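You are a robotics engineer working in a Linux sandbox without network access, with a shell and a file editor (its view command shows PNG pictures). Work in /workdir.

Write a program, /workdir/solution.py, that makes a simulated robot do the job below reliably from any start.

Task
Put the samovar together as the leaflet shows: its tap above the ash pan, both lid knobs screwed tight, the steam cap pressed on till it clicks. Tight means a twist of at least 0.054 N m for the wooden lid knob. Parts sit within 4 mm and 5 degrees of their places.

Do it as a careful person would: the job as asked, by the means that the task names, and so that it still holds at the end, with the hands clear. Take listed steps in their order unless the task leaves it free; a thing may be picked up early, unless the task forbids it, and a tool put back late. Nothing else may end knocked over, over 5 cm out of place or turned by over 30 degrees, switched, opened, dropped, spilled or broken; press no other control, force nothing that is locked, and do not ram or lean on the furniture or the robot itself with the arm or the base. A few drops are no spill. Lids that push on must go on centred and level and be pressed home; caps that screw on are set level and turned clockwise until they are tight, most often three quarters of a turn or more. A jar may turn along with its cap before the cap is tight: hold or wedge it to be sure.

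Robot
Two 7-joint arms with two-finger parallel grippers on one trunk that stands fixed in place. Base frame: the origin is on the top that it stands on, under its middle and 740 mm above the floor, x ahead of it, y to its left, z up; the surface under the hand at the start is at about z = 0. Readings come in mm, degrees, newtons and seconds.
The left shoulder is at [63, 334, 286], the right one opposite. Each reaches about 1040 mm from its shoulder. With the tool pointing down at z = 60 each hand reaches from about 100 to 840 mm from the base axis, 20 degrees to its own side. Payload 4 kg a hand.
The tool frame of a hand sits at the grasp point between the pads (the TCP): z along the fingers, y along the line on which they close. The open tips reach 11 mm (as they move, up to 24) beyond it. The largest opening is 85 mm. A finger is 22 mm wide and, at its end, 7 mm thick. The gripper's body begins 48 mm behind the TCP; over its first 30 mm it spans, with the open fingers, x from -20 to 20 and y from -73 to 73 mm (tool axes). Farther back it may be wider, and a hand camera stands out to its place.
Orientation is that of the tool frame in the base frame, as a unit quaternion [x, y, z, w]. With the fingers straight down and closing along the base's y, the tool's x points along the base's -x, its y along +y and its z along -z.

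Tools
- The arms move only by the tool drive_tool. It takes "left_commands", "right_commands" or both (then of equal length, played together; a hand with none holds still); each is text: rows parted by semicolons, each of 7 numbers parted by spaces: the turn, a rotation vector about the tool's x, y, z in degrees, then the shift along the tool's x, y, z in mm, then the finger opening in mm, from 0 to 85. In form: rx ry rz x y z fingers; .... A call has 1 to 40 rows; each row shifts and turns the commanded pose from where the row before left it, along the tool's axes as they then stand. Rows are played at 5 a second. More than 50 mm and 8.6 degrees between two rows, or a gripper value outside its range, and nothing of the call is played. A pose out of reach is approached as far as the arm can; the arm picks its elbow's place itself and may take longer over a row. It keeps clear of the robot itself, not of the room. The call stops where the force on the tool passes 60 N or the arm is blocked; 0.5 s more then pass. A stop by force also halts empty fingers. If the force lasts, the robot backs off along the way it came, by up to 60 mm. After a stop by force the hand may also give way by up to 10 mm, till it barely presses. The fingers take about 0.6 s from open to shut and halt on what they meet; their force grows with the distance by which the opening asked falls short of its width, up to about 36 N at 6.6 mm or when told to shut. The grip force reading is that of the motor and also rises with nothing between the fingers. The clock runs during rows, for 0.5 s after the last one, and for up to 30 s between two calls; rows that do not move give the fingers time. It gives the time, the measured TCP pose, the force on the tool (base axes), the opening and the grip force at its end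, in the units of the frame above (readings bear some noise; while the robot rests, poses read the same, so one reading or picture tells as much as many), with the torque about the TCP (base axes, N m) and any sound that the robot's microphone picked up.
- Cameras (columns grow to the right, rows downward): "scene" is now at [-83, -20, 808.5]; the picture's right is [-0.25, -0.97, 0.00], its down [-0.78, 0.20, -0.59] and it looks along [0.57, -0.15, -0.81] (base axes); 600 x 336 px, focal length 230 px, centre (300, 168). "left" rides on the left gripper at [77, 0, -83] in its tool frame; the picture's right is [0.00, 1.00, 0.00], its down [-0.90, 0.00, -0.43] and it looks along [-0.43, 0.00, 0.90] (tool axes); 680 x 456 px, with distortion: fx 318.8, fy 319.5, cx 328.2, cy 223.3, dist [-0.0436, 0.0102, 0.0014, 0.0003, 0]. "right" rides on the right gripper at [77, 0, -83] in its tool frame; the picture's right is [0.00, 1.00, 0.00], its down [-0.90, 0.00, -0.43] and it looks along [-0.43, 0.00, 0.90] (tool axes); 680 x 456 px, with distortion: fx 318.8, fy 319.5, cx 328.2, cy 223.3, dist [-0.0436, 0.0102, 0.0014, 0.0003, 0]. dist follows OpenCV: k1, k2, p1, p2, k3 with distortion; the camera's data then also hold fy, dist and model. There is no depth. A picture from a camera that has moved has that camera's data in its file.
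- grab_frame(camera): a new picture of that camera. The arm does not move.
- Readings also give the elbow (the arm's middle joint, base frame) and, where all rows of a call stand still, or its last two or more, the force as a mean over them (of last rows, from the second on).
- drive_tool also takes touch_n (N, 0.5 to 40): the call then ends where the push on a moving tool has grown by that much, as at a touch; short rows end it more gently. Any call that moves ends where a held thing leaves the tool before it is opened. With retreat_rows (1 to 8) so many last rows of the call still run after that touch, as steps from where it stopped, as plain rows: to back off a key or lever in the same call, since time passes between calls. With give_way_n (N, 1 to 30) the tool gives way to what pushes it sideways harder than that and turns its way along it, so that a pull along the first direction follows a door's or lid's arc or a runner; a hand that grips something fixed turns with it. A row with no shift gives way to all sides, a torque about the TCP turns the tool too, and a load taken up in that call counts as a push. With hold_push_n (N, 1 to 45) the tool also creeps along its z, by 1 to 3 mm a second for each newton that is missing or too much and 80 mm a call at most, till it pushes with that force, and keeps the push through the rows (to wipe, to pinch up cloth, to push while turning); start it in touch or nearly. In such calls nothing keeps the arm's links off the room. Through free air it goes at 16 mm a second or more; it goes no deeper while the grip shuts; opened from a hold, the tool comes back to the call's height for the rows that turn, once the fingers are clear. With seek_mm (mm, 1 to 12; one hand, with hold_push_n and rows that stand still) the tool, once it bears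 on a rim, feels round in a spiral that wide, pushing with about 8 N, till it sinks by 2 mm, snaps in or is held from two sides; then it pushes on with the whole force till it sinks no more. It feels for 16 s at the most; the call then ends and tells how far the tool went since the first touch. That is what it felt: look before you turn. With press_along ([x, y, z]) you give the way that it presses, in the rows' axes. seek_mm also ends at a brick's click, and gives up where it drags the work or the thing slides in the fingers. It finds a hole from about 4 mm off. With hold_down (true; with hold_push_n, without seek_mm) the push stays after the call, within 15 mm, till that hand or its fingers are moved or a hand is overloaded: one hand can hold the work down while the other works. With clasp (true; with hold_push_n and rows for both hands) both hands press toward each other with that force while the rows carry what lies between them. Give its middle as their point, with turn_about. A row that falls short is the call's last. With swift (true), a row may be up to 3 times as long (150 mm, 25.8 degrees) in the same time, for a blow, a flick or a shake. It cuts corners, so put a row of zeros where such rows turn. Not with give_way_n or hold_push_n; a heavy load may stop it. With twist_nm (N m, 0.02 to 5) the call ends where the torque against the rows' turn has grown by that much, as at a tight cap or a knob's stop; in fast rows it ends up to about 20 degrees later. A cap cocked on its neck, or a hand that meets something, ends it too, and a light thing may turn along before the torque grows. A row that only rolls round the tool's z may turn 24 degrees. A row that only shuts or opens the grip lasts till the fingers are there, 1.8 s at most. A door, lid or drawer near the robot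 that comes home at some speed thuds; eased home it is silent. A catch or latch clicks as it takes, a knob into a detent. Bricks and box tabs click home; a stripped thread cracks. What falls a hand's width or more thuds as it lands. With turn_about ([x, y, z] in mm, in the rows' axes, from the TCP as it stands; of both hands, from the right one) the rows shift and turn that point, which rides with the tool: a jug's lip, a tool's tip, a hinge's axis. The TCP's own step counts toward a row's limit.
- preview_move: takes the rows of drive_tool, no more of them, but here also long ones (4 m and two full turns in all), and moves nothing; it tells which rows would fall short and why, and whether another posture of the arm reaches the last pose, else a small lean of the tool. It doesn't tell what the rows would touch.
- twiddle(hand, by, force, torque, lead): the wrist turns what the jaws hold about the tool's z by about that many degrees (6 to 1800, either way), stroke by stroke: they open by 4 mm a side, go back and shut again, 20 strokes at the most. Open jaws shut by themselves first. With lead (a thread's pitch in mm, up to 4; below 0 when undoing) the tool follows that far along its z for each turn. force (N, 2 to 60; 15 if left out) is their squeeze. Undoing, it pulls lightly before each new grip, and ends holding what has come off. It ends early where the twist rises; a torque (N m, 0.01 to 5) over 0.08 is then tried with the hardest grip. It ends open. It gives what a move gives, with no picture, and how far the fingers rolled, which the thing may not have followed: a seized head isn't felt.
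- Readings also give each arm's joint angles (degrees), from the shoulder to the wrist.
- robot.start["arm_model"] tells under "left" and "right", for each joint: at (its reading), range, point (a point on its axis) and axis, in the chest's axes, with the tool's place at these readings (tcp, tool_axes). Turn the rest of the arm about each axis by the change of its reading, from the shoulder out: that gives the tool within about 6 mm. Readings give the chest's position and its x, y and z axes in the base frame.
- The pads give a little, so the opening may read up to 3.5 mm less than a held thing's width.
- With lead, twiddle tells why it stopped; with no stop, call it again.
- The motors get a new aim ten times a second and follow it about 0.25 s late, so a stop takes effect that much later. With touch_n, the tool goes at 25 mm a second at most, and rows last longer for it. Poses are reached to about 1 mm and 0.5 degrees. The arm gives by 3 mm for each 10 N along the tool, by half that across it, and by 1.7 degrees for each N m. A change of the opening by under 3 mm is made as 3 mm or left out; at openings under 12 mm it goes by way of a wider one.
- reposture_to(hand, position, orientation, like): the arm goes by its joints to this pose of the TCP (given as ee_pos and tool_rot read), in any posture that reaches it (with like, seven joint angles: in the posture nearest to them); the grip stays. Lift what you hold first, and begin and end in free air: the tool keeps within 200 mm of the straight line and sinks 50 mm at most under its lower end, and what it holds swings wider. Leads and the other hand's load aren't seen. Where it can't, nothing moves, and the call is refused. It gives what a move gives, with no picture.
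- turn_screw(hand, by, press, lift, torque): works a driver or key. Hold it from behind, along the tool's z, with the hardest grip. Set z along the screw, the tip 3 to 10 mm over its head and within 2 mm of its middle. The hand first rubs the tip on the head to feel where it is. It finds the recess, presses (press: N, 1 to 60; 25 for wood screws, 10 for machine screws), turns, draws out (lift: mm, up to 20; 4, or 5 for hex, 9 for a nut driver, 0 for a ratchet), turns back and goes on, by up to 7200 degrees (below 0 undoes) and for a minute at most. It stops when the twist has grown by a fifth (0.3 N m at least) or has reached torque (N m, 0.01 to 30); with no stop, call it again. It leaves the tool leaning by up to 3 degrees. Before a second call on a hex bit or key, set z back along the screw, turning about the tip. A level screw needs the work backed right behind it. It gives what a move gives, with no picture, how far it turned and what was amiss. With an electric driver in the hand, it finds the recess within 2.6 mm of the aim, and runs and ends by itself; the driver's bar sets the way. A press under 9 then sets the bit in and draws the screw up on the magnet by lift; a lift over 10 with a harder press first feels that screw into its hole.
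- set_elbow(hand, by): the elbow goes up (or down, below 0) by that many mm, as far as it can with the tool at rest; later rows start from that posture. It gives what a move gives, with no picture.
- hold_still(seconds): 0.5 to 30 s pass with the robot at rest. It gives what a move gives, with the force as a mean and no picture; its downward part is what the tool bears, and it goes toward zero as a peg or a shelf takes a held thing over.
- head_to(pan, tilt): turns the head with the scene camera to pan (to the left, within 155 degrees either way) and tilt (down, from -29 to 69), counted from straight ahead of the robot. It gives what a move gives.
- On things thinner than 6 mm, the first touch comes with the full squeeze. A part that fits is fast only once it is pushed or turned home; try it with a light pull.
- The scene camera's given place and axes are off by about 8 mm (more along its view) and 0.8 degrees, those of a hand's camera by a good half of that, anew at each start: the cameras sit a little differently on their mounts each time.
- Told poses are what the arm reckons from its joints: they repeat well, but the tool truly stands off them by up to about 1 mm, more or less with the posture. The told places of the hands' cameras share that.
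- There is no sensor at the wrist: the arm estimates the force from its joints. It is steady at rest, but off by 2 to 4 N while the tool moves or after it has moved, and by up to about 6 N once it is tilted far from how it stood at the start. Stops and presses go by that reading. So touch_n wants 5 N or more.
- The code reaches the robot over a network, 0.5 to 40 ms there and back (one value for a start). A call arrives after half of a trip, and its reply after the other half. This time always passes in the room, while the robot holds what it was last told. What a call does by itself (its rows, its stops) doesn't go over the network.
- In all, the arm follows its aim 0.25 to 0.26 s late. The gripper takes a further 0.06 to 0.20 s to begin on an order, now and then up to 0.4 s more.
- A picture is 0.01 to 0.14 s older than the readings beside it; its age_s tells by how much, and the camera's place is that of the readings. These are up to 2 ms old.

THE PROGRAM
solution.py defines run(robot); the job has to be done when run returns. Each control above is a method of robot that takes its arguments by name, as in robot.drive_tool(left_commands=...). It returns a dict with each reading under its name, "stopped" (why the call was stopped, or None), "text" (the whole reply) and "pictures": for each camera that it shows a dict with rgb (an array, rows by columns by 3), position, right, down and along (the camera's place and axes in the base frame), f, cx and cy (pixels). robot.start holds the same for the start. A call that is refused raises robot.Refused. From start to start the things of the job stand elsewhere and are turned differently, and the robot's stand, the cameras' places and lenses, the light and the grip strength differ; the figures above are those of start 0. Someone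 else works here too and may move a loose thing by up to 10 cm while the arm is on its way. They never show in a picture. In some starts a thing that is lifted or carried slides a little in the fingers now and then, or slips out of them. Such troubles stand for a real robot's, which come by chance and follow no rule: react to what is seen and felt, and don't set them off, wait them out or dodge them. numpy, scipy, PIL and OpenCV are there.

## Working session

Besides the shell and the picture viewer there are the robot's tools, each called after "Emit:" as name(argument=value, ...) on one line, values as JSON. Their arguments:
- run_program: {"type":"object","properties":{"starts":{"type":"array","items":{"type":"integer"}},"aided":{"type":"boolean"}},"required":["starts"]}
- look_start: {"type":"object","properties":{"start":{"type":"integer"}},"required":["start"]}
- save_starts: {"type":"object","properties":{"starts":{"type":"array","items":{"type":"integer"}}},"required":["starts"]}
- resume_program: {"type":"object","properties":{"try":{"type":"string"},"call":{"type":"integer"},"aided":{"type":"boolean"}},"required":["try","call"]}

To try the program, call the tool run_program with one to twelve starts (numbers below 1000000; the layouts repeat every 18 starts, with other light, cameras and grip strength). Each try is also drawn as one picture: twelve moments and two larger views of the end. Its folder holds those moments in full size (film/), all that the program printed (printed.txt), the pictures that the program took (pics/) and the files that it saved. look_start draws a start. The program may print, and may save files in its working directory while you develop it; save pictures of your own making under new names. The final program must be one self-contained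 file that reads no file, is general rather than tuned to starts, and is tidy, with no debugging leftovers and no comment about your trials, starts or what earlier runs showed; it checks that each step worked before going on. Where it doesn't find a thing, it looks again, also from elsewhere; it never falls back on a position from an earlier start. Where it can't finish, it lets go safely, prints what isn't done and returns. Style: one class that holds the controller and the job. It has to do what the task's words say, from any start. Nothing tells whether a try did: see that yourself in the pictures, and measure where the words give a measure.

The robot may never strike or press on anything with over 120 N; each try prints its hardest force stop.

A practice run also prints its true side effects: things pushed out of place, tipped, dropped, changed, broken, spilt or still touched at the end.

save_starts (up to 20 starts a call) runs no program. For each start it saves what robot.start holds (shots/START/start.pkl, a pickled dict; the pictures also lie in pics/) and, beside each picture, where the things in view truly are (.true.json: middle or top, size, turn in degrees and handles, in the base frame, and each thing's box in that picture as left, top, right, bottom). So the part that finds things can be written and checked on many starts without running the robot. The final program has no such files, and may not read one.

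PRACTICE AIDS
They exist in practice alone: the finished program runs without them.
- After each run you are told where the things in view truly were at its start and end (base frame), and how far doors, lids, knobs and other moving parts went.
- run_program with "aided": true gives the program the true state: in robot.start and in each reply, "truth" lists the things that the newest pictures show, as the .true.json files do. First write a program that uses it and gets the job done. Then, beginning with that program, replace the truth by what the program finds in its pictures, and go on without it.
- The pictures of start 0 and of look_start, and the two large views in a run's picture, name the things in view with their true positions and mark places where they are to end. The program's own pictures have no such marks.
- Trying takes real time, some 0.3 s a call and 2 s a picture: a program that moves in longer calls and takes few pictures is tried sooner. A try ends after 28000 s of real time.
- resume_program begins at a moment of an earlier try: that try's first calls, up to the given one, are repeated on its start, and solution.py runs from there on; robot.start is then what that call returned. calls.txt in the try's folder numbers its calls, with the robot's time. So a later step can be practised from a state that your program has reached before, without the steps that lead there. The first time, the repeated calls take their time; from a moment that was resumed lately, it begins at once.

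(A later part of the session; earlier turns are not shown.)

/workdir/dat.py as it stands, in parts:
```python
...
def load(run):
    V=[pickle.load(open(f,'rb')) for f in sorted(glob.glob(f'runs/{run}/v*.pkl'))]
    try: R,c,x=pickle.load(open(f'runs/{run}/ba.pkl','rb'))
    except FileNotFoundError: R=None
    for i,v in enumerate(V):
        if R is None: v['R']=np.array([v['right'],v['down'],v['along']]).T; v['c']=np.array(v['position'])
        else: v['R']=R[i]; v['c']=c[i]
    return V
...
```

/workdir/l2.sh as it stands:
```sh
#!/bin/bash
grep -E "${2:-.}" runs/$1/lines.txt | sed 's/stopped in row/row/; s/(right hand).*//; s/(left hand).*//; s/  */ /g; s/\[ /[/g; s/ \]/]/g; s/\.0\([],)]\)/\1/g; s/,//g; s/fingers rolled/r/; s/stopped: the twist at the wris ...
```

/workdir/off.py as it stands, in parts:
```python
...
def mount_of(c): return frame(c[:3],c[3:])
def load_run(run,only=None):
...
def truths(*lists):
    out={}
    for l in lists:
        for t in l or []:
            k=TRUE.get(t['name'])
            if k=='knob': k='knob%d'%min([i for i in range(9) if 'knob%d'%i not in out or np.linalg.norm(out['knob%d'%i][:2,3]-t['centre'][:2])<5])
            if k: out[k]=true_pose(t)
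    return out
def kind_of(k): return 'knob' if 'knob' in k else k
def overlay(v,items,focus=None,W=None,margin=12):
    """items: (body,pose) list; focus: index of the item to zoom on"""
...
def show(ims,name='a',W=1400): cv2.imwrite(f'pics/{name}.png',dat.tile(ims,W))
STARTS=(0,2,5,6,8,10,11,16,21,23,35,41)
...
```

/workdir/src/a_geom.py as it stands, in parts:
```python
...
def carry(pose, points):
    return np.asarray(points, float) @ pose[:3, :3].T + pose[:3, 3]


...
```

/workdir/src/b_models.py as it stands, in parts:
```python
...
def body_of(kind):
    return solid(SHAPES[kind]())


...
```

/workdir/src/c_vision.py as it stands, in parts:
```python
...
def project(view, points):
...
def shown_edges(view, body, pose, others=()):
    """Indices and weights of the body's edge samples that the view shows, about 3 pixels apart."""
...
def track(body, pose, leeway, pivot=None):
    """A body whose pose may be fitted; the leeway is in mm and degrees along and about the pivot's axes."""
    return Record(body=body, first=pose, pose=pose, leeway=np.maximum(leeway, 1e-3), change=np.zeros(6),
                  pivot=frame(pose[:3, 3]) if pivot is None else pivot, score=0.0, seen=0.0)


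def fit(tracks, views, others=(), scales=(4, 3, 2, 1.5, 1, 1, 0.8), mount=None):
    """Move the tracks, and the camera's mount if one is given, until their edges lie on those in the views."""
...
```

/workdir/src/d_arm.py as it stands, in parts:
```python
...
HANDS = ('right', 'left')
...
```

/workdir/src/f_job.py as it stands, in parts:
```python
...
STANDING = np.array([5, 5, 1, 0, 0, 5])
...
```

Emit:
run_program(starts=[0,2,5,6,8,10,11,16,21,23,35,41], aided=true)

```text
start 0: the program ran to its end; ended at 113 s after 71 calls; force stops 0; side effects: none; picture: runs/014_start0/film.png
truly, at the start (base frame, mm): samovar foot middle [506.0, -165.0, 42.0], turned 58.0 degrees; fire grate middle [609.0, -456.0, 22.0], turned 89.0 degrees; samovar boiler middle [449.0, -428.0, 71.0], turned 89.0 degrees; flue pipe middle [388.0, -564.0, 83.0], turned 89.0 degrees; boiler lid middle [445.0, 39.0, 19.0], turned 90.0 degrees; teapot crown middle [575.0, 13.0, 29.0], turned 90.0 degrees; porcelain teapot middle [521.0, 193.0, 41.0], turned 180.0 degrees; tea strainer middle [646.0, 172.0, 29.0], turned 90.0 degrees; teapot lid middle [400.0, 194.0, 23.0], turned 90.0 degrees; ash pan middle [610.0, -351.0, 21.0], turned 89.0 degrees; tap plug middle [485.0, -569.0, 35.0], turned 89.0 degrees; wooden lid knob middle [650.0, -13.0, 21.0], turned 90.0 degrees; wooden lid knob middle [650.0, 42.0, 21.0], turned 90.0 degrees; steam cap middle [651.0, 97.0, 17.0], turned 90.0 degrees; boiler board middle [501.0, -454.0, 11.0], turned 89.0 degrees; samovar leaflet middle [206.0, 71.0, 133.0], turned 93.0 degrees
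truly, at the end (base frame, mm): samovar foot middle [506.0, -165.0, 42.0], turned 58.0 degrees; fire grate middle [609.0, -456.0, 22.0], turned 89.0 degrees; samovar boiler middle [449.0, -428.0, 71.0], turned 89.0 degrees; flue pipe middle [388.0, -564.0, 83.0], turned 89.0 degrees; boiler lid middle [445.0, 39.0, 19.0], turned 90.0 degrees; teapot crown middle [575.0, 13.0, 29.0], turned 90.0 degrees; porcelain teapot middle [521.0, 193.0, 41.0], turned 180.0 degrees; tea strainer middle [646.0, 172.0, 29.0], turned 90.0 degrees; teapot lid middle [400.0, 194.0, 23.0], turned 90.0 degrees; ash pan middle [610.0, -351.0, 21.0], turned 89.0 degrees; wooden lid knob middle [650.0, -13.0, 21.0], turned 90.0 degrees; wooden lid knob middle [650.0, 42.0, 21.0], turned 90.0 degrees; steam cap middle [651.0, 97.0, 17.0], turned 90.0 degrees; teapot board middle [526.0, 113.0, 4.0], turned 90.0 degrees; teal t-shirt middle [184.0, -661.0, 31.0], its own corners (two of the hem, then the upper outer ends) [[150.0, -633.0, 2.0], [208.0, -644.0, 1.0], [270.0, -629.0, 1.0], [136.0, -698.0, 1.0]], the middle of its top edge [241.0, -676.0, 22.0], 20% lying open; boiler board middle [501.0, -454.0, 11.0], turned 89.0 degrees
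67 wall {'drive_tool': 166, 'reposture_to': 151, 'grab_frame': 47} cpu 3 at 16:12:23

start 2: the program ran to its end; ended at 115 s after 71 calls; force stops 0; side effects: none; picture: runs/014_start2/film.png
truly, at the start (base frame, mm): samovar foot middle [474.0, -212.0, 42.0], turned 100.0 degrees; fire grate middle [614.0, -462.0, 22.0], turned 90.0 degrees; samovar boiler middle [453.0, -437.0, 71.0], turned 90.0 degrees; flue pipe middle [394.0, -575.0, 83.0], turned 90.0 degrees; boiler lid middle [443.0, 16.0, 19.0], turned 90.0 degrees; teapot crown middle [573.0, -9.0, 29.0], turned 90.0 degrees; porcelain teapot middle [519.0, 171.0, 41.0], turned 180.0 degrees; tea strainer middle [643.0, 151.0, 29.0], turned 90.0 degrees; teapot lid middle [397.0, 171.0, 23.0], turned 90.0 degrees; ash pan middle [613.0, -357.0, 21.0], turned 90.0 degrees; tap plug middle [491.0, -577.0, 35.0], turned 90.0 degrees; wooden lid knob middle [648.0, -34.0, 21.0], turned 90.0 degrees; wooden lid knob middle [648.0, 21.0, 21.0], turned 90.0 degrees; steam cap middle [648.0, 76.0, 17.0], turned 90.0 degrees; boiler board middle [506.0, -462.0, 11.0], turned 90.0 degrees; teapot board middle [523.0, 91.0, 4.0], turned 90.0 degrees
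truly, at the end (base frame, mm): samovar foot middle [474.0, -212.0, 42.0], turned 100.0 degrees; fire grate middle [614.0, -462.0, 22.0], turned 90.0 degrees; samovar boiler middle [453.0, -437.0, 71.0], turned 90.0 degrees; flue pipe middle [394.0, -575.0, 83.0], turned 90.0 degrees; boiler lid middle [443.0, 16.0, 19.0], turned 90.0 degrees; teapot crown middle [573.0, -9.0, 29.0], turned 90.0 degrees; porcelain teapot middle [519.0, 171.0, 41.0], turned 180.0 degrees; tea strainer middle [643.0, 151.0, 29.0], turned 90.0 degrees; teapot lid middle [397.0, 171.0, 23.0], turned 90.0 degrees; ash pan middle [613.0, -357.0, 21.0], turned 90.0 degrees; wooden lid knob middle [648.0, -34.0, 21.0], turned 90.0 degrees; wooden lid knob middle [648.0, 21.0, 21.0], turned 90.0 degrees; steam cap middle [648.0, 76.0, 17.0], turned 90.0 degrees; teal t-shirt middle [184.0, -661.0, 31.0], its own corners (two of the hem, then the upper outer ends) [[150.0, -633.0, 2.0], [208.0, -644.0, 1.0], [270.0, -629.0, 1.0], [136.0, -698.0, 1.0]], the middle of its top edge [241.0, -676.0, 22.0], 20% lying open; teapot board middle [523.0, 91.0, 4.0], turned 90.0 degrees; boiler board middle [506.0, -462.0, 11.0], turned 90.0 degrees
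67 wall {'drive_tool': 179, 'reposture_to': 159, 'grab_frame': 53} cpu 2 at 16:11:25

start 5: the program ran to its end; ended at 113 s after 72 calls; force stops 0; side effects: none; picture: runs/014_start5/film.png
truly, at the start (base frame, mm): samovar foot middle [378.0, 84.0, 42.0], turned 56.0 degrees; fire grate middle [268.0, -197.0, 22.0], turned 46.0 degrees; samovar boiler middle [171.0, -66.0, 71.0], turned 46.0 degrees; flue pipe middle [33.0, -122.0, 83.0], turned 46.0 degrees; boiler lid middle [469.0, 257.0, 19.0], turned 52.0 degrees; teapot crown middle [556.0, 157.0, 29.0], turned 52.0 degrees; porcelain teapot middle [624.0, 333.0, 41.0], turned 142.0 degrees; tea strainer middle [710.0, 239.0, 29.0], turned 52.0 degrees; teapot lid middle [529.0, 407.0, 23.0], turned 52.0 degrees; ash pan middle [341.0, -121.0, 21.0], turned 46.0 degrees; tap plug middle [100.0, -192.0, 35.0], turned 46.0 degrees; wooden lid knob middle [599.0, 91.0, 21.0], turned 52.0 degrees; wooden lid knob middle [634.0, 134.0, 21.0], turned 52.0 degrees; steam cap middle [668.0, 177.0, 17.0], turned 52.0 degrees; samovar leaflet middle [374.0, 519.0, 133.0], turned 43.0 degrees; teapot board middle [579.0, 267.0, 4.0], turned 52.0 degrees
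truly, at the end (base frame, mm): samovar foot middle [378.0, 84.0, 42.0], turned 56.0 degrees; fire grate middle [268.0, -197.0, 22.0], turned 46.0 degrees; samovar boiler middle [171.0, -66.0, 71.0], turned 46.0 degrees; flue pipe middle [33.0, -122.0, 83.0], turned 46.0 degrees; boiler lid middle [469.0, 257.0, 19.0], turned 52.0 degrees; teapot crown middle [556.0, 157.0, 29.0], turned 52.0 degrees; porcelain teapot middle [624.0, 333.0, 41.0], turned 142.0 degrees; tea strainer middle [710.0, 239.0, 29.0], turned 52.0 degrees; teapot lid middle [529.0, 407.0, 23.0], turned 52.0 degrees; ash pan middle [341.0, -121.0, 21.0], turned 46.0 degrees; tap plug middle [100.0, -192.0, 35.0], turned 46.0 degrees; wooden lid knob middle [599.0, 91.0, 21.0], turned 52.0 degrees; wooden lid knob middle [634.0, 134.0, 21.0], turned 52.0 degrees; steam cap middle [668.0, 177.0, 17.0], turned 52.0 degrees; teapot board middle [579.0, 267.0, 4.0], turned 52.0 degrees; samovar leaflet middle [374.0, 519.0, 133.0], turned 43.0 degrees
68 wall {'drive_tool': 200, 'reposture_to': 146, 'grab_frame': 52} cpu 2 at 16:11:33

start 6: the program ran to its end; ended at 114 s after 72 calls; force stops 0; side effects: none; picture: runs/014_start6/film.png
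truly, at the start (base frame, mm): samovar foot middle [474.0, -153.0, 42.0], turned 97.0 degrees; fire grate middle [611.0, -449.0, 22.0], turned 91.0 degrees; samovar boiler middle [450.0, -426.0, 71.0], turned 91.0 degrees; flue pipe middle [392.0, -564.0, 83.0], turned 91.0 degrees; boiler lid middle [443.0, 37.0, 19.0], turned 88.0 degrees; teapot crown middle [572.0, 6.0, 29.0], turned 88.0 degrees; porcelain teapot middle [524.0, 188.0, 41.0], turned 178.0 degrees; tea strainer middle [648.0, 163.0, 29.0], turned 88.0 degrees; teapot lid middle [403.0, 193.0, 23.0], turned 88.0 degrees; ash pan middle [608.0, -344.0, 21.0], turned 91.0 degrees; tap plug middle [489.0, -566.0, 35.0], turned 91.0 degrees; wooden lid knob middle [646.0, -22.0, 21.0], turned 88.0 degrees; wooden lid knob middle [648.0, 33.0, 21.0], turned 88.0 degrees; steam cap middle [650.0, 88.0, 17.0], turned 88.0 degrees; boiler board middle [503.0, -450.0, 11.0], turned 91.0 degrees; samovar leaflet middle [237.0, 56.0, 133.0], turned 87.0 degrees
truly, at the end (base frame, mm): samovar foot middle [474.0, -153.0, 42.0], turned 97.0 degrees; fire grate middle [611.0, -449.0, 22.0], turned 91.0 degrees; samovar boiler middle [450.0, -426.0, 71.0], turned 91.0 degrees; flue pipe middle [392.0, -564.0, 83.0], turned 91.0 degrees; boiler lid middle [443.0, 37.0, 19.0], turned 88.0 degrees; teapot crown middle [572.0, 6.0, 29.0], turned 88.0 degrees; porcelain teapot middle [524.0, 188.0, 41.0], turned 178.0 degrees; tea strainer middle [648.0, 163.0, 29.0], turned 88.0 degrees; teapot lid middle [403.0, 193.0, 23.0], turned 88.0 degrees; ash pan middle [608.0, -344.0, 21.0], turned 91.0 degrees; wooden lid knob middle [646.0, -22.0, 21.0], turned 88.0 degrees; wooden lid knob middle [648.0, 33.0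, 21.0], turned 88.0 degrees; steam cap middle [650.0, 88.0, 17.0], turned 88.0 degrees; teapot board middle [526.0, 108.0, 4.0], turned 88.0 degrees; teal t-shirt middle [184.0, -661.0, 31.0], its own corners (two of the hem, then the upper outer ends) [[150.0, -633.0, 2.0], [208.0, -644.0, 1.0], [270.0, -629.0, 1.0], [136.0, -698.0, 1.0]], the middle of its top edge [241.0, -676.0, 22.0], 20% lying open; boiler board middle [503.0, -450.0, 11.0], turned 91.0 degrees
68 wall {'drive_tool': 177, 'reposture_to': 151, 'grab_frame': 48} cpu 3 at 16:12:36

start 8: the program ran to its end; ended at 115 s after 72 calls; force stops 0; side effects: none; picture: runs/014_start8/film.png
truly, at the start (base frame, mm): samovar foot middle [502.0, -192.0, 42.0], turned 99.0 degrees; fire grate middle [618.0, -449.0, 22.0], turned 95.0 degrees; samovar boiler middle [456.0, -438.0, 71.0], turned 95.0 degrees; flue pipe middle [408.0, -579.0, 83.0], turned 95.0 degrees; boiler lid middle [435.0, 15.0, 19.0], turned 90.0 degrees; teapot crown middle [565.0, -10.0, 29.0], turned 90.0 degrees; porcelain teapot middle [510.0, 170.0, 41.0], turned 180.0 degrees; tea strainer middle [635.0, 150.0, 29.0], turned 90.0 degrees; teapot lid middle [389.0, 170.0, 23.0], turned 90.0 degrees; ash pan middle [608.0, -345.0, 21.0], turned 95.0 degrees; tap plug middle [505.0, -574.0, 35.0], turned 95.0 degrees; wooden lid knob middle [640.0, -35.0, 21.0], turned 90.0 degrees; wooden lid knob middle [640.0, 20.0, 21.0], turned 90.0 degrees; steam cap middle [640.0, 75.0, 17.0], turned 90.0 degrees; boiler board middle [511.0, -458.0, 11.0], turned 95.0 degrees; samovar leaflet middle [227.0, 79.0, 133.0], turned 86.0 degrees
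truly, at the end (base frame, mm): samovar foot middle [502.0, -192.0, 42.0], turned 99.0 degrees; fire grate middle [618.0, -449.0, 22.0], turned 95.0 degrees; samovar boiler middle [456.0, -438.0, 71.0], turned 95.0 degrees; flue pipe middle [408.0, -579.0, 83.0], turned 95.0 degrees; boiler lid middle [435.0, 15.0, 19.0], turned 90.0 degrees; teapot crown middle [565.0, -10.0, 29.0], turned 90.0 degrees; porcelain teapot middle [510.0, 170.0, 41.0], turned 180.0 degrees; tea strainer middle [635.0, 150.0, 29.0], turned 90.0 degrees; teapot lid middle [389.0, 170.0, 23.0], turned 90.0 degrees; ash pan middle [608.0, -345.0, 21.0], turned 95.0 degrees; wooden lid knob middle [640.0, -35.0, 21.0], turned 90.0 degrees; wooden lid knob middle [640.0, 20.0, 21.0], turned 90.0 degrees; steam cap middle [640.0, 75.0, 17.0], turned 90.0 degrees; teal t-shirt middle [184.0, -661.0, 31.0], its own corners (two of the hem, then the upper outer ends) [[150.0, -633.0, 2.0], [208.0, -644.0, 1.0], [270.0, -629.0, 1.0], [136.0, -698.0, 1.0]], the middle of its top edge [241.0, -676.0, 22.0], 20% lying open; teapot board middle [515.0, 90.0, 4.0], turned 90.0 degrees; boiler board middle [511.0, -458.0, 11.0], turned 95.0 degrees
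68 wall {'drive_tool': 168, 'reposture_to': 145, 'grab_frame': 52} cpu 2 at 16:11:34

start 10: the program ran to its end; ended at 118 s after 73 calls; force stops 0; side effects: none; picture: runs/014_start10/film.png
truly, at the start (base frame, mm): samovar foot middle [484.0, -212.0, 42.0], turned 90.0 degrees; fire grate middle [623.0, -450.0, 22.0], turned 90.0 degrees; samovar boiler middle [462.0, -425.0, 71.0], turned 90.0 degrees; flue pipe middle [403.0, -562.0, 83.0], turned 90.0 degrees; boiler lid middle [435.0, 15.0, 19.0], turned 90.0 degrees; teapot crown middle [565.0, -10.0, 29.0], turned 90.0 degrees; porcelain teapot middle [510.0, 170.0, 41.0], turned -180.0 degrees; tea strainer middle [635.0, 150.0, 29.0], turned 90.0 degrees; teapot lid middle [389.0, 170.0, 23.0], turned 90.0 degrees; ash pan middle [622.0, -345.0, 21.0], turned 90.0 degrees; tap plug middle [500.0, -565.0, 35.0], turned 90.0 degrees; wooden lid knob middle [640.0, -35.0, 21.0], turned 90.0 degrees; wooden lid knob middle [640.0, 20.0, 21.0], turned 90.0 degrees; steam cap middle [640.0, 75.0, 17.0], turned 90.0 degrees; boiler board middle [515.0, -450.0, 11.0], turned 90.0 degrees
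truly, at the end (base frame, mm): samovar foot middle [484.0, -212.0, 42.0], turned 90.0 degrees; fire grate middle [623.0, -450.0, 22.0], turned 90.0 degrees; samovar boiler middle [462.0, -425.0, 71.0], turned 90.0 degrees; flue pipe middle [403.0, -562.0, 83.0], turned 90.0 degrees; boiler lid middle [435.0, 15.0, 19.0], turned 90.0 degrees; teapot crown middle [565.0, -10.0, 29.0], turned 90.0 degrees; porcelain teapot middle [510.0, 170.0, 41.0], turned -180.0 degrees; tea strainer middle [635.0, 150.0, 29.0], turned 90.0 degrees; teapot lid middle [389.0, 170.0, 23.0], turned 90.0 degrees; ash pan middle [622.0, -345.0, 21.0], turned 90.0 degrees; wooden lid knob middle [640.0, -35.0, 21.0], turned 90.0 degrees; wooden lid knob middle [640.0, 20.0, 21.0], turned 90.0 degrees; steam cap middle [640.0, 75.0, 17.0], turned 90.0 degrees; teal t-shirt middle [184.0, -661.0, 31.0], its own corners (two of the hem, then the upper outer ends) [[150.0, -633.0, 2.0], [208.0, -644.0, 1.0], [270.0, -629.0, 1.0], [136.0, -698.0, 1.0]], the middle of its top edge [241.0, -676.0, 22.0], 20% lying open; teapot board middle [515.0, 90.0, 4.0], turned 90.0 degrees; boiler board middle [515.0, -450.0, 11.0], turned 90.0 degrees
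69 wall {'drive_tool': 206, 'reposture_to': 138, 'grab_frame': 52} cpu 2 at 16:12:07

start 11: the program ran to its end; ended at 114 s after 71 calls; force stops 0; side effects: none; picture: runs/014_start11/film.png
truly, at the start (base frame, mm): samovar foot middle [516.0, -187.0, 42.0], turned 87.0 degrees; fire grate middle [613.0, -456.0, 22.0], turned 89.0 degrees; samovar boiler middle [453.0, -430.0, 71.0], turned 89.0 degrees; flue pipe middle [392.0, -566.0, 83.0], turned 89.0 degrees; boiler lid middle [435.0, 15.0, 19.0], turned 90.0 degrees; teapot crown middle [565.0, -10.0, 29.0], turned 90.0 degrees; porcelain teapot middle [510.0, 170.0, 41.0], turned 180.0 degrees; tea strainer middle [635.0, 150.0, 29.0], turned 90.0 degrees; teapot lid middle [389.0, 170.0, 23.0], turned 90.0 degrees; ash pan middle [613.0, -351.0, 21.0], turned 89.0 degrees; tap plug middle [489.0, -570.0, 35.0], turned 89.0 degrees; wooden lid knob middle [640.0, -35.0, 21.0], turned 90.0 degrees; wooden lid knob middle [640.0, 20.0, 21.0], turned 90.0 degrees; steam cap middle [640.0, 75.0, 17.0], turned 90.0 degrees; boiler board middle [505.0, -455.0, 11.0], turned 89.0 degrees; samovar leaflet middle [227.0, 57.0, 133.0], turned 89.0 degrees
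truly, at the end (base frame, mm): samovar foot middle [516.0, -187.0, 42.0], turned 87.0 degrees; fire grate middle [613.0, -456.0, 22.0], turned 89.0 degrees; samovar boiler middle [453.0, -430.0, 71.0], turned 89.0 degrees; flue pipe middle [392.0, -566.0, 83.0], turned 89.0 degrees; boiler lid middle [435.0, 15.0, 19.0], turned 90.0 degrees; teapot crown middle [565.0, -10.0, 29.0], turned 90.0 degrees; porcelain teapot middle [510.0, 170.0, 41.0], turned 180.0 degrees; tea strainer middle [635.0, 150.0, 29.0], turned 90.0 degrees; teapot lid middle [389.0, 170.0, 23.0], turned 90.0 degrees; ash pan middle [613.0, -351.0, 21.0], turned 89.0 degrees; wooden lid knob middle [640.0, -35.0, 21.0], turned 90.0 degrees; wooden lid knob middle [640.0, 20.0, 21.0], turned 90.0 degrees; steam cap middle [640.0, 75.0, 17.0], turned 90.0 degrees; teal t-shirt middle [184.0, -661.0, 31.0], its own corners (two of the hem, then the upper outer ends) [[150.0, -633.0, 2.0], [208.0, -644.0, 1.0], [270.0, -629.0, 1.0], [136.0, -698.0, 1.0]], the middle of its top edge [241.0, -676.0, 22.0], 20% lying open; teapot board middle [515.0, 90.0, 4.0], turned 90.0 degrees; boiler board middle [505.0, -455.0, 11.0], turned 89.0 degrees
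67 wall {'drive_tool': 168, 'reposture_to': 162, 'grab_frame': 48} cpu 3 at 16:12:34

start 16: the program ran to its end; ended at 114 s after 71 calls; force stops 0; side effects: none; picture: runs/014_start16/film.png
truly, at the start (base frame, mm): samovar foot middle [514.0, -176.0, 42.0], turned 109.0 degrees; fire grate middle [618.0, -460.0, 22.0], turned 92.0 degrees; samovar boiler middle [457.0, -439.0, 71.0], turned 92.0 degrees; flue pipe middle [402.0, -578.0, 83.0], turned 92.0 degrees; boiler lid middle [433.0, 20.0, 19.0], turned 89.0 degrees; teapot crown middle [563.0, -8.0, 29.0], turned 89.0 degrees; porcelain teapot middle [512.0, 173.0, 41.0], turned 179.0 degrees; tea strainer middle [636.0, 150.0, 29.0], turned 89.0 degrees; teapot lid middle [391.0, 176.0, 23.0], turned 89.0 degrees; ash pan middle [614.0, -355.0, 21.0], turned 92.0 degrees; tap plug middle [499.0, -578.0, 35.0], turned 92.0 degrees; wooden lid knob middle [637.0, -35.0, 21.0], turned 89.0 degrees; wooden lid knob middle [638.0, 20.0, 21.0], turned 89.0 degrees; steam cap middle [640.0, 75.0, 17.0], turned 89.0 degrees; boiler board middle [511.0, -463.0, 11.0], turned 92.0 degrees; teapot board middle [515.0, 93.0, 4.0], turned 89.0 degrees
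truly, at the end (base frame, mm): samovar foot middle [514.0, -176.0, 42.0], turned 109.0 degrees; fire grate middle [618.0, -460.0, 22.0], turned 92.0 degrees; samovar boiler middle [457.0, -439.0, 71.0], turned 92.0 degrees; flue pipe middle [402.0, -578.0, 83.0], turned 92.0 degrees; boiler lid middle [433.0, 20.0, 19.0], turned 89.0 degrees; teapot crown middle [563.0, -8.0, 29.0], turned 89.0 degrees; porcelain teapot middle [512.0, 173.0, 41.0], turned 179.0 degrees; tea strainer middle [636.0, 150.0, 29.0], turned 89.0 degrees; teapot lid middle [391.0, 176.0, 23.0], turned 89.0 degrees; ash pan middle [614.0, -355.0, 21.0], turned 92.0 degrees; wooden lid knob middle [637.0, -35.0, 21.0], turned 89.0 degrees; wooden lid knob middle [638.0, 20.0, 21.0], turned 89.0 degrees; steam cap middle [640.0, 75.0, 17.0], turned 89.0 degrees; teal t-shirt middle [184.0, -661.0, 31.0], its own corners (two of the hem, then the upper outer ends) [[150.0, -633.0, 2.0], [208.0, -644.0, 1.0], [270.0, -629.0, 1.0], [136.0, -698.0, 1.0]], the middle of its top edge [241.0, -676.0, 22.0], 20% lying open; teapot board middle [515.0, 93.0, 4.0], turned 89.0 degrees; samovar leaflet middle [238.0, 151.0, 133.0], turned 90.0 degrees
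67 wall {'drive_tool': 184, 'reposture_to': 150, 'grab_frame': 53} cpu 2 at 16:11:21

start 21: the program ran to its end; ended at 116 s after 73 calls; force stops 0; side effects: none; picture: runs/014_start21/film.png
truly, at the start (base frame, mm): samovar foot middle [511.0, -157.0, 42.0], turned 94.0 degrees; fire grate middle [616.0, -458.0, 22.0], turned 88.0 degrees; samovar boiler middle [456.0, -427.0, 71.0], turned 88.0 degrees; flue pipe middle [392.0, -562.0, 83.0], turned 88.0 degrees; boiler lid middle [435.0, 15.0, 19.0], turned 90.0 degrees; teapot crown middle [565.0, -10.0, 29.0], turned 90.0 degrees; porcelain teapot middle [510.0, 170.0, 41.0], turned 180.0 degrees; tea strainer middle [635.0, 150.0, 29.0], turned 90.0 degrees; teapot lid middle [389.0, 170.0, 23.0], turned 90.0 degrees; ash pan middle [619.0, -353.0, 21.0], turned 88.0 degrees; tap plug middle [489.0, -568.0, 35.0], turned 88.0 degrees; wooden lid knob middle [640.0, -35.0, 21.0], turned 90.0 degrees; wooden lid knob middle [640.0, 20.0, 21.0], turned 90.0 degrees; steam cap middle [640.0, 75.0, 17.0], turned 90.0 degrees; teapot board middle [515.0, 90.0, 4.0], turned 90.0 degrees; boiler board middle [508.0, -454.0, 11.0], turned 88.0 degrees
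truly, at the end (base frame, mm): samovar foot middle [511.0, -157.0, 42.0], turned 94.0 degrees; fire grate middle [616.0, -458.0, 22.0], turned 88.0 degrees; samovar boiler middle [456.0, -427.0, 71.0], turned 88.0 degrees; flue pipe middle [392.0, -562.0, 83.0], turned 88.0 degrees; boiler lid middle [435.0, 15.0, 19.0], turned 90.0 degrees; teapot crown middle [565.0, -10.0, 29.0], turned 90.0 degrees; porcelain teapot middle [510.0, 170.0, 41.0], turned 180.0 degrees; tea strainer middle [635.0, 150.0, 29.0], turned 90.0 degrees; teapot lid middle [389.0, 170.0, 23.0], turned 90.0 degrees; ash pan middle [619.0, -353.0, 21.0], turned 88.0 degrees; wooden lid knob middle [640.0, -35.0, 21.0], turned 90.0 degrees; wooden lid knob middle [640.0, 20.0, 21.0], turned 90.0 degrees; steam cap middle [640.0, 75.0, 17.0], turned 90.0 degrees; teal t-shirt middle [184.0, -661.0, 31.0], its own corners (two of the hem, then the upper outer ends) [[150.0, -633.0, 2.0], [208.0, -644.0, 1.0], [270.0, -629.0, 1.0], [136.0, -698.0, 1.0]], the middle of its top edge [241.0, -676.0, 22.0], 20% lying open; teapot board middle [515.0, 90.0, 4.0], turned 90.0 degrees; boiler board middle [508.0, -454.0, 11.0], turned 88.0 degrees
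69 wall {'drive_tool': 180, 'reposture_to': 144, 'grab_frame': 53} cpu 2 at 16:11:41

start 23: the program ran to its end; ended at 112 s after 73 calls; force stops 0; side effects: none; picture: runs/014_start23/film.png
truly, at the start (base frame, mm): samovar foot middle [378.0, 84.0, 42.0], turned 56.0 degrees; fire grate middle [268.0, -197.0, 22.0], turned 46.0 degrees; samovar boiler middle [171.0, -66.0, 71.0], turned 46.0 degrees; flue pipe middle [33.0, -122.0, 83.0], turned 46.0 degrees; boiler lid middle [469.0, 257.0, 19.0], turned 52.0 degrees; teapot crown middle [556.0, 157.0, 29.0], turned 52.0 degrees; porcelain teapot middle [624.0, 332.0, 41.0], turned 142.0 degrees; tea strainer middle [710.0, 239.0, 29.0], turned 52.0 degrees; teapot lid middle [529.0, 407.0, 23.0], turned 52.0 degrees; ash pan middle [341.0, -121.0, 21.0], turned 46.0 degrees; tap plug middle [100.0, -192.0, 35.0], turned 46.0 degrees; wooden lid knob middle [599.0, 91.0, 21.0], turned 52.0 degrees; wooden lid knob middle [634.0, 134.0, 21.0], turned 52.0 degrees; steam cap middle [668.0, 177.0, 17.0], turned 52.0 degrees; samovar leaflet middle [374.0, 519.0, 133.0], turned 43.0 degrees; teapot board middle [579.0, 267.0, 4.0], turned 52.0 degrees
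truly, at the end (base frame, mm): samovar foot middle [378.0, 84.0, 42.0], turned 56.0 degrees; fire grate middle [268.0, -197.0, 22.0], turned 46.0 degrees; samovar boiler middle [171.0, -66.0, 71.0], turned 46.0 degrees; flue pipe middle [33.0, -122.0, 83.0], turned 46.0 degrees; boiler lid middle [469.0, 257.0, 19.0], turned 52.0 degrees; teapot crown middle [556.0, 157.0, 29.0], turned 52.0 degrees; porcelain teapot middle [624.0, 332.0, 41.0], turned 142.0 degrees; tea strainer middle [710.0, 239.0, 29.0], turned 52.0 degrees; teapot lid middle [529.0, 407.0, 23.0], turned 52.0 degrees; ash pan middle [341.0, -121.0, 21.0], turned 46.0 degrees; tap plug middle [100.0, -192.0, 35.0], turned 46.0 degrees; wooden lid knob middle [599.0, 91.0, 21.0], turned 52.0 degrees; wooden lid knob middle [634.0, 134.0, 21.0], turned 52.0 degrees; steam cap middle [668.0, 177.0, 17.0], turned 52.0 degrees; teapot board middle [579.0, 267.0, 4.0], turned 52.0 degrees; samovar leaflet middle [374.0, 519.0, 133.0], turned 43.0 degrees
69 wall {'drive_tool': 192, 'reposture_to': 128, 'grab_frame': 53} cpu 2 at 16:11:01

start 35: the program ran to its end; ended at 115 s after 73 calls; force stops 0; side effects: none; picture: runs/014_start35/film.png
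truly, at the start (base frame, mm): samovar foot middle [499.0, -180.0, 42.0], turned 57.0 degrees; fire grate middle [623.0, -450.0, 22.0], turned 90.0 degrees; samovar boiler middle [462.0, -425.0, 71.0], turned 90.0 degrees; flue pipe middle [403.0, -562.0, 83.0], turned 90.0 degrees; boiler lid middle [427.0, 24.0, 19.0], turned 88.0 degrees; teapot crown middle [556.0, -6.0, 29.0], turned 88.0 degrees; porcelain teapot middle [508.0, 176.0, 41.0], turned 178.0 degrees; tea strainer middle [632.0, 152.0, 29.0], turned 88.0 degrees; teapot lid middle [387.0, 181.0, 23.0], turned 88.0 degrees; ash pan middle [622.0, -345.0, 21.0], turned 90.0 degrees; tap plug middle [500.0, -565.0, 35.0], turned 90.0 degrees; wooden lid knob middle [630.0, -33.0, 21.0], turned 88.0 degrees; wooden lid knob middle [632.0, 22.0, 21.0], turned 88.0 degrees; steam cap middle [635.0, 76.0, 17.0], turned 88.0 degrees; teapot board middle [510.0, 96.0, 4.0], turned 88.0 degrees; boiler board middle [515.0, -450.0, 11.0], turned 90.0 degrees
truly, at the end (base frame, mm): samovar foot middle [499.0, -180.0, 42.0], turned 57.0 degrees; fire grate middle [623.0, -450.0, 22.0], turned 90.0 degrees; samovar boiler middle [462.0, -425.0, 71.0], turned 90.0 degrees; flue pipe middle [403.0, -562.0, 83.0], turned 90.0 degrees; boiler lid middle [427.0, 24.0, 19.0], turned 88.0 degrees; teapot crown middle [556.0, -6.0, 29.0], turned 88.0 degrees; porcelain teapot middle [508.0, 176.0, 41.0], turned 178.0 degrees; tea strainer middle [632.0, 152.0, 29.0], turned 88.0 degrees; teapot lid middle [387.0, 181.0, 23.0], turned 88.0 degrees; ash pan middle [622.0, -345.0, 21.0], turned 90.0 degrees; wooden lid knob middle [630.0, -33.0, 21.0], turned 88.0 degrees; wooden lid knob middle [632.0, 22.0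, 21.0], turned 88.0 degrees; steam cap middle [635.0, 76.0, 17.0], turned 88.0 degrees; teal t-shirt middle [184.0, -661.0, 31.0], its own corners (two of the hem, then the upper outer ends) [[150.0, -633.0, 2.0], [208.0, -644.0, 1.0], [270.0, -629.0, 1.0], [136.0, -698.0, 1.0]], the middle of its top edge [241.0, -676.0, 22.0], 20% lying open; teapot board middle [510.0, 96.0, 4.0], turned 88.0 degrees; boiler board middle [515.0, -450.0, 11.0], turned 90.0 degrees
69 wall {'drive_tool': 171, 'reposture_to': 156, 'grab_frame': 52} cpu 2 at 16:11:41

start 41: the program ran to its end; ended at 114 s after 74 calls; force stops 0; side effects: none; picture: runs/014_start41/film.png
truly, at the start (base frame, mm): samovar foot middle [378.0, 84.0, 42.0], turned 56.0 degrees; fire grate middle [268.0, -197.0, 22.0], turned 46.0 degrees; samovar boiler middle [171.0, -66.0, 71.0], turned 46.0 degrees; flue pipe middle [33.0, -122.0, 83.0], turned 46.0 degrees; boiler lid middle [469.0, 257.0, 19.0], turned 52.0 degrees; teapot crown middle [556.0, 157.0, 29.0], turned 52.0 degrees; porcelain teapot middle [624.0, 332.0, 41.0], turned 142.0 degrees; tea strainer middle [710.0, 239.0, 29.0], turned 52.0 degrees; teapot lid middle [529.0, 407.0, 23.0], turned 52.0 degrees; ash pan middle [341.0, -121.0, 21.0], turned 46.0 degrees; tap plug middle [100.0, -192.0, 35.0], turned 46.0 degrees; wooden lid knob middle [599.0, 91.0, 21.0], turned 52.0 degrees; wooden lid knob middle [634.0, 134.0, 21.0], turned 52.0 degrees; steam cap middle [668.0, 177.0, 17.0], turned 52.0 degrees; boiler board middle [191.0, -121.0, 11.0], turned 46.0 degrees; samovar leaflet middle [374.0, 519.0, 133.0], turned 43.0 degrees
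truly, at the end (base frame, mm): samovar foot middle [378.0, 84.0, 42.0], turned 56.0 degrees; fire grate middle [268.0, -197.0, 22.0], turned 46.0 degrees; samovar boiler middle [171.0, -66.0, 71.0], turned 46.0 degrees; flue pipe middle [33.0, -122.0, 83.0], turned 46.0 degrees; boiler lid middle [469.0, 257.0, 19.0], turned 52.0 degrees; teapot crown middle [556.0, 157.0, 29.0], turned 52.0 degrees; porcelain teapot middle [624.0, 332.0, 41.0], turned 142.0 degrees; tea strainer middle [710.0, 239.0, 29.0], turned 52.0 degrees; teapot lid middle [529.0, 407.0, 23.0], turned 52.0 degrees; ash pan middle [341.0, -121.0, 21.0], turned 46.0 degrees; tap plug middle [100.0, -192.0, 35.0], turned 46.0 degrees; wooden lid knob middle [599.0, 91.0, 21.0], turned 52.0 degrees; wooden lid knob middle [634.0, 134.0, 21.0], turned 52.0 degrees; steam cap middle [668.0, 177.0, 17.0], turned 52.0 degrees; teapot board middle [579.0, 267.0, 4.0], turned 52.0 degrees; samovar leaflet middle [374.0, 519.0, 133.0], turned 43.0 degrees
70 wall {'drive_tool': 192, 'reposture_to': 133, 'grab_frame': 55} cpu 3 at 16:12:29
```

```bash
cd /workdir
./l2.sh 014_start0 | sed -n '1,3p;13,16p' | cut -c1-200; cat > t3.py <<'E'
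from off import *
import sys
def data(st):
    V=list(load_run(f'014_start{st}').values()); T=truths(*[v.s['truth'] for v in V]); return V,T
if __name__=='__main__':
  M={}
  for st in STARTS:
    V,T=data(st); T.pop('leaflet')
    for h in HANDS:
        out=[]
        for name,vs in (('all',V[:20]),('far',V[:12]),('near',V[12:16])) if h=='right' else (('all',V[20:]),):
            for v in vs: v.pose=v.told
            m=Record(change=np.zeros(6)); tr=[track(body_of(kind_of(k)),p,STANDING) for k,p in T.items() if k in ('foot','lid','crown','boiler','teapot','flue pipe')]
            fit(tr,vs,scales=(18,8,4,2,1.5,1,1,.8),mount=m); out.append(m.change)
        M[st,h]=out[0]; print(st,h[0],out[0],*[o-out[0] for o in out[1:]],flush=True)
  pickle.dump(M,open('mounts.pkl','wb'))
E
time python t3.py
```

```text
5 right 12.1 [450.3 -449.8 334.5] [-0.241 0.971 -0.001 0.001] [-0.241 0.971 -0.001 0.001] [-16.2 13.3 1.4 86 -0.4 80.5 -134.4]
7 right 14.2 [450.1 -450 335.2] [0.854 -0.52 0.001 0] [0.854 -0.52 0.001 0] [-61.3 26.5 -68.7 84.4 24.7 85.7 -69.8]
9 right 16.6 [450.5 -449.9 334.5] [0.898 0.439 0.001 -0.002] [0.898 0.439 0.001 -0.002] [-63.2 47 -100.2 84.2 47.1 101.2 22.6]
32 right 50.1 [506.1 -164.9 185.1] [0.213 0.977 0.002 -0.001] [0.213 0.977 0.002 0] [20 29 0 91.4 -0.2 59.5 135.5]
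34 right 53.0 [506.2 -164.2 184.7] [0.844 0.537 0.001 0] [0.843 0.537 0.001 0] [59.9 44.1 70.2 92.9 -42.9 74.2 82.5]
36 right 56.8 [506.1 -164.7 185] [0.854 -0.52 0.001 0.001] [0.854 -0.52 0.002 0.001] [63.6 61.7 95.9 93 -61.2 93.6 -30.8]
38 right 60.3 [506 -165.1 184.9] [-0.113 0.994 0 -0.001] [-0.114 0.993 -0.001 -0.001] [61.2 73 109.8 92.9 -71 108 -129.3]
0 r [-2.05  1.94 -3.24 -0.37  0.17  0.68] [-0.11 -0.16  0.19 -0.02  0.01  0.02] [-0.35  0.32 -1.67  0.02  0.1  -0.22]
0 l [ 5.46 -2.06  4.46  0.03  0.33 -0.14]
2 r [ 0.74 -0.99  2.75  0.18  0.08  0.04] [ 0.25  0.16 -0.06  0.02 -0.02 -0.05] [-0.42  0.1  -1.22 -0.02  0.02  0.03]
2 l [ 0.16  4.39 -2.79  0.34 -0.39 -0.27]
5 r [-3.61  2.9  -4.45 -0.47  0.35  0.21] [ 0.18 -0.14  0.02 -0.03 -0.01 -0.07] [-0.17  0.06  0.11  0.01  0.06 -0.05]
5 l [ 6.79 -0.1  -6.29  0.36 -0.17  0.62]
6 r [-2.13 -1.55  1.32  0.01  0.06 -0.27] [0.12 0.18 0.31 0.04 0.   0.  ] [ 0.16  0.51 -1.15  0.1  -0.06  0.  ]
6 l [ 4.06  3.14  0.76 -0.36  0.47  0.09]
8 r [ 1.69  3.2  -2.77 -0.2   0.07 -0.17] [ 0.36  0.05 -0.23 -0.01 -0.02 -0.04] [-0.47 -0.2  -0.73 -0.06  0.04 -0.09]
8 l [-0.58 -2.13  4.47 -0.14 -0.01 -0.46]
10 r [-2.91 -1.67  0.6  -0.87  0.06 -0.03] [-0.14  0.27 -0.14  0.03  0.03 -0.01] [ 0.27  0.49 -1.65  0.07 -0.04 -0.  ]
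10 l [ 5.2  -0.21 -9.45  0.07  0.24  0.34]
11 r [ 1.05  2.7  -3.43  0.17 -0.24 -0.19] [ 0.   -0.38 -0.1  -0.05  0.   -0.03] [ 0.02  0.25 -1.27  0.02 -0.01 -0.09]
11 l [ 0.19 -0.58 -2.92 -0.01  0.45  0.13]
16 r [ 2.33 -9.06  0.62  0.08  0.43  0.08] [ 0.16  0.07  0.18  0.01 -0.02  0.  ] [-0.32  0.12 -1.25  0.    0.03 -0.01]
16 l [ -0.69   2.43 -11.45   0.39   0.69  -0.35]
21 r [-1.88 -0.26 -2.18 -0.12  0.3  -0.24] [ 0.3  -0.29  0.14 -0.04 -0.04  0.  ] [ 0.04  0.27 -0.8   0.02 -0.05  0.17]
21 l [-1.35 -0.02 -2.4   0.43 -0.1   0.07]
23 r [-2.75  3.73 -4.79  0.25 -0.07 -0.22] [-0.05 -0.19  0.21 -0.02  0.02 -0.03] [ 0.34  0.06 -0.51 -0.   -0.08  0.03]
23 l [ 4.12 -2.16 -1.32 -0.05  0.1  -0.12]
35 r [ 1.59 -3.71 -2.03  0.14 -0.17  0.5 ] [ 0.3  -0.14 -0.04 -0.02 -0.03 -0.01] [-0.57  0.07 -0.65 -0.01  0.12 -0.32]
35 l [-0.3  -0.86 -8.34  0.14  0.02 -0.08]
41 r [-3.76 -3.5   8.97  0.32 -0.04 -0.92] [ 0.12  0.35 -0.14  0.04  0.01 -0.03] [ 0.62  0.26 -1.51  0.03 -0.17  0.24]
41 l [ 0.99 -0.58  2.86 -0.31  0.25  0.06]
real	1m16.625s
user	1m16.470s
sys	0m0.554s
```

```bash
cd /workdir && cat > el.py <<'E'
import re,sys,numpy as np
np.set_printoptions(precision=0,suppress=True,linewidth=200)
txt=open(f'runs/{sys.argv[1]}/log.txt').read(); t0=0
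for m in re.finditer(r'^(\d+) (\w+) (\{.*?) -> (.*?)(?=^\d+ \w+ \{|\Z)',txt,re.S|re.M):
    t=re.search(r'time_s: (\S+)',m[4])
    if not t: continue
    t=float(t[1]); h=re.search(r"'(left|right)",m[3]); h=h[1] if h else 'right'
    g=lambda k:np.array(eval(re.search(h+'_'+k+r': (.*)',m[4])[1]))
    if int(sys.argv[2])<=int(m[1])<=int(sys.argv[3]): print(m[1],m[2][:5],h[0],'%.1f'%(t-t0),g('ee_pos'),g('joint angles'),g('elbow'))
    t0=t
E
python el.py 014_start0 3 50 | sed 's/\. / /g; s/\.\]/]/g; s/  */ /g'; python el.py 013_start0 84 101 | sed 's/\. / /g; s/\.\]/]/g; s/  */ /g'; python el.py 013_start0 130 134| sed 's/\. / /g; s/\.\]/]/g; s/  */ /g'
```

```text
3 repos r 2.5 [ 450 -450 335] [ -16 13 1 86 -0 80 -134] [ 152 -362 695]
4 drive r 0.7 [ 450 -450 334] [ -16 13 1 86 -0 80 -134] [ 152 -362 695]
6 drive r 2.1 [ 450 -450 335] [-61 26 -69 84 25 86 -70] [ 139 -494 665]
8 drive r 2.4 [ 450 -450 334] [ -63 47 -100 84 47 101 23] [ 185 -607 577]
10 drive r 2.5 [ 450 -450 335] [ -56 61 -119 84 60 118 121] [ 251 -642 494]
12 repos r 6.1 [ 540 -170 336] [ 18 27 0 66 -0 87 136] [ 244 -275 660]
13 drive r 0.7 [ 540 -170 335] [ 18 27 0 66 -0 87 136] [ 244 -275 660]
15 drive r 2.0 [ 540 -170 335] [ 48 34 59 67 -29 93 66] [ 226 -156 631]
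17 drive r 2.5 [ 540 -170 334] [ 55 45 86 68 -47 103 -32] [244 -89 578]
19 drive r 2.4 [ 540 -170 335] [ 54 56 106 68 -62 115 -127] [276 -52 517]
21 repos r 5.4 [500 80 335] [ 44 44 3 35 -2 101 -134] [ 275 -131 588]
22 drive r 0.7 [500 80 335] [ 44 44 3 36 -2 101 -134] [ 275 -131 588]
24 drive r 2.3 [501 80 335] [ 35 46 -27 35 20 102 -54] [ 310 -162 579]
26 drive r 2.4 [500 80 335] [ 31 48 -43 35 32 103 41] [ 329 -175 570]
28 drive r 2.4 [500 79 335] [ 28 52 -60 35 46 106 130] [ 352 -183 551]
30 repos r 3.4 [ 506 -165 185] [ 20 29 0 91 -0 59 136] [ 253 -265 654]
31 drive r 0.7 [ 506 -165 185] [ 20 29 0 91 -0 60 136] [ 254 -265 654]
33 drive r 2.9 [ 506 -164 185] [ 60 44 70 93 -43 74 82] [217 -78 584]
35 drive r 3.8 [ 506 -165 185] [ 64 62 96 93 -61 94 -31] [237 -1 480]
37 drive r 3.5 [ 506 -165 185] [ 61 73 110 93 -71 108 -129] [267 17 403]
39 drive r 3.1 [ 506 -165 336] [ 62 47 96 74 -49 105 -146] [219 -61 568]
40 repos r 5.1 [ 220 -140 335] [ 48 -8 -1 109 -0 79 -134] [ 23 -379 702]
41 drive r 0.7 [ 220 -140 335] [ 48 -8 -1 109 -0 79 -134] [ 23 -379 702]
43 drive r 2.0 [ 220 -140 335] [115 -17 49 110 12 82 -65] [ 115 -433 690]
45 drive r 2.1 [ 220 -140 335] [153 -40 54 110 31 95 10] [ 300 -443 613]
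47 drive r 2.6 [ 220 -140 335] [175 -58 42 110 39 114 107] [ 413 -352 514]
49 repos r 10.3 [ 300 -540 380] [-27 0 14 93 -0 87 42] [ 60 -336 707]
50 repos l 5.4 [420 60 335] [ 35 19 -2 78 1 83 134] [176 254 683]
85 drive r 3.7 [ 481 -205 238] [15 21 -2 93 1 65 86] [ 208 -296 678]
87 twidd r 6.9 [ 481 -205 238] [22 21 9 94 -4 65 0] [ 203 -277 678]
89 drive r 3.4 [ 481 -205 238] [ 9 22 -11 93 5 65 82] [ 214 -312 677]
90 twidd r 7.4 [ 481 -205 238] [19 21 3 93 -1 65 -3] [ 206 -287 678]
92 drive r 3.4 [ 481 -205 238] [ 4 22 -17 93 7 66 80] [ 218 -323 676]
93 twidd r 7.1 [ 480 -205 238] [16 21 -1 93 1 65 -4] [ 208 -293 678]
95 drive r 3.3 [ 481 -205 237] [ 2 22 -20 94 8 65 79] [ 218 -331 676]
96 twidd r 7.4 [ 480 -205 237] [16 21 -1 94 1 65 -4] [ 207 -295 678]
98 drive r 3.3 [ 481 -205 238] [ 2 23 -21 93 9 65 78] [ 221 -332 675]
99 twidd r 7.5 [ 481 -205 238] [15 21 -2 93 1 65 -4] [ 209 -296 678]
101 drive r 3.3 [ 481 -205 238] [ 1 23 -22 93 9 65 78] [ 221 -333 675]
131 drive r 3.3 [ 480 -205 235] [ -1 23 -24 93 10 65 77] [ 224 -338 673]
132 twidd r 13.7 [ 480 -205 235] [13 21 -5 94 2 64 -4] [ 210 -300 678]
134 drive r 3.3 [ 481 -205 236] [ -1 24 -24 93 10 66 77] [ 225 -338 673]
```

```bash
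cd /workdir
cat > t4.py <<'E'
from t3 import *
M=pickle.load(open('mounts.pkl','rb'))
def cal(st):
    V,T=data(st)
    for v in V: v.pose=v.told@mount_of(M[st,v.hand])
    return V,T
def fitted(V,T,k,z=.01):
    return fit([track(body_of(kind_of(k)),T[k],[2,2,z,0,0,2])],V,[(body_of(kind_of(n)),p) for n,p in T.items() if n!=k and n!='leaflet'],(2,1.5,1,1,.8))
E
python -c "
from t4 import *
ims=[]
for st in (0,16):
    V,T=cal(st); f=fitted(V[:16],T,'foot'); print(f.score,f.change)
    for v in V[12:16]: ims.append(overlay(v,[(f.body,f.pose)],0,345))
    for v in V[12:16]:
        a=overlay(v,[(f.body,f.pose)],0,345); P=project(v,carry(f.pose,f.body.rows[shown_edges(v,f.body,f.pose)[0],:3])); lo=P.min(0)-12; hi=P.max(0)+12; k=345/(hi-lo).max()
        if st==0: ims.append(cv2.warpAffine(v.rgb[...,::-1].copy(),np.array([[-k,0,hi[0]*k],[0,-k,hi[1]*k]]),a.shape[1::-1],flags=cv2.INTER_CUBIC))
show(ims)
"
```

```text
0.549518042475618 [-0.55  0.01 -0.   -0.    0.   -0.42]
0.5996847895177816 [-0.26 -0.03 -0.   -0.   -0.    0.08]
```

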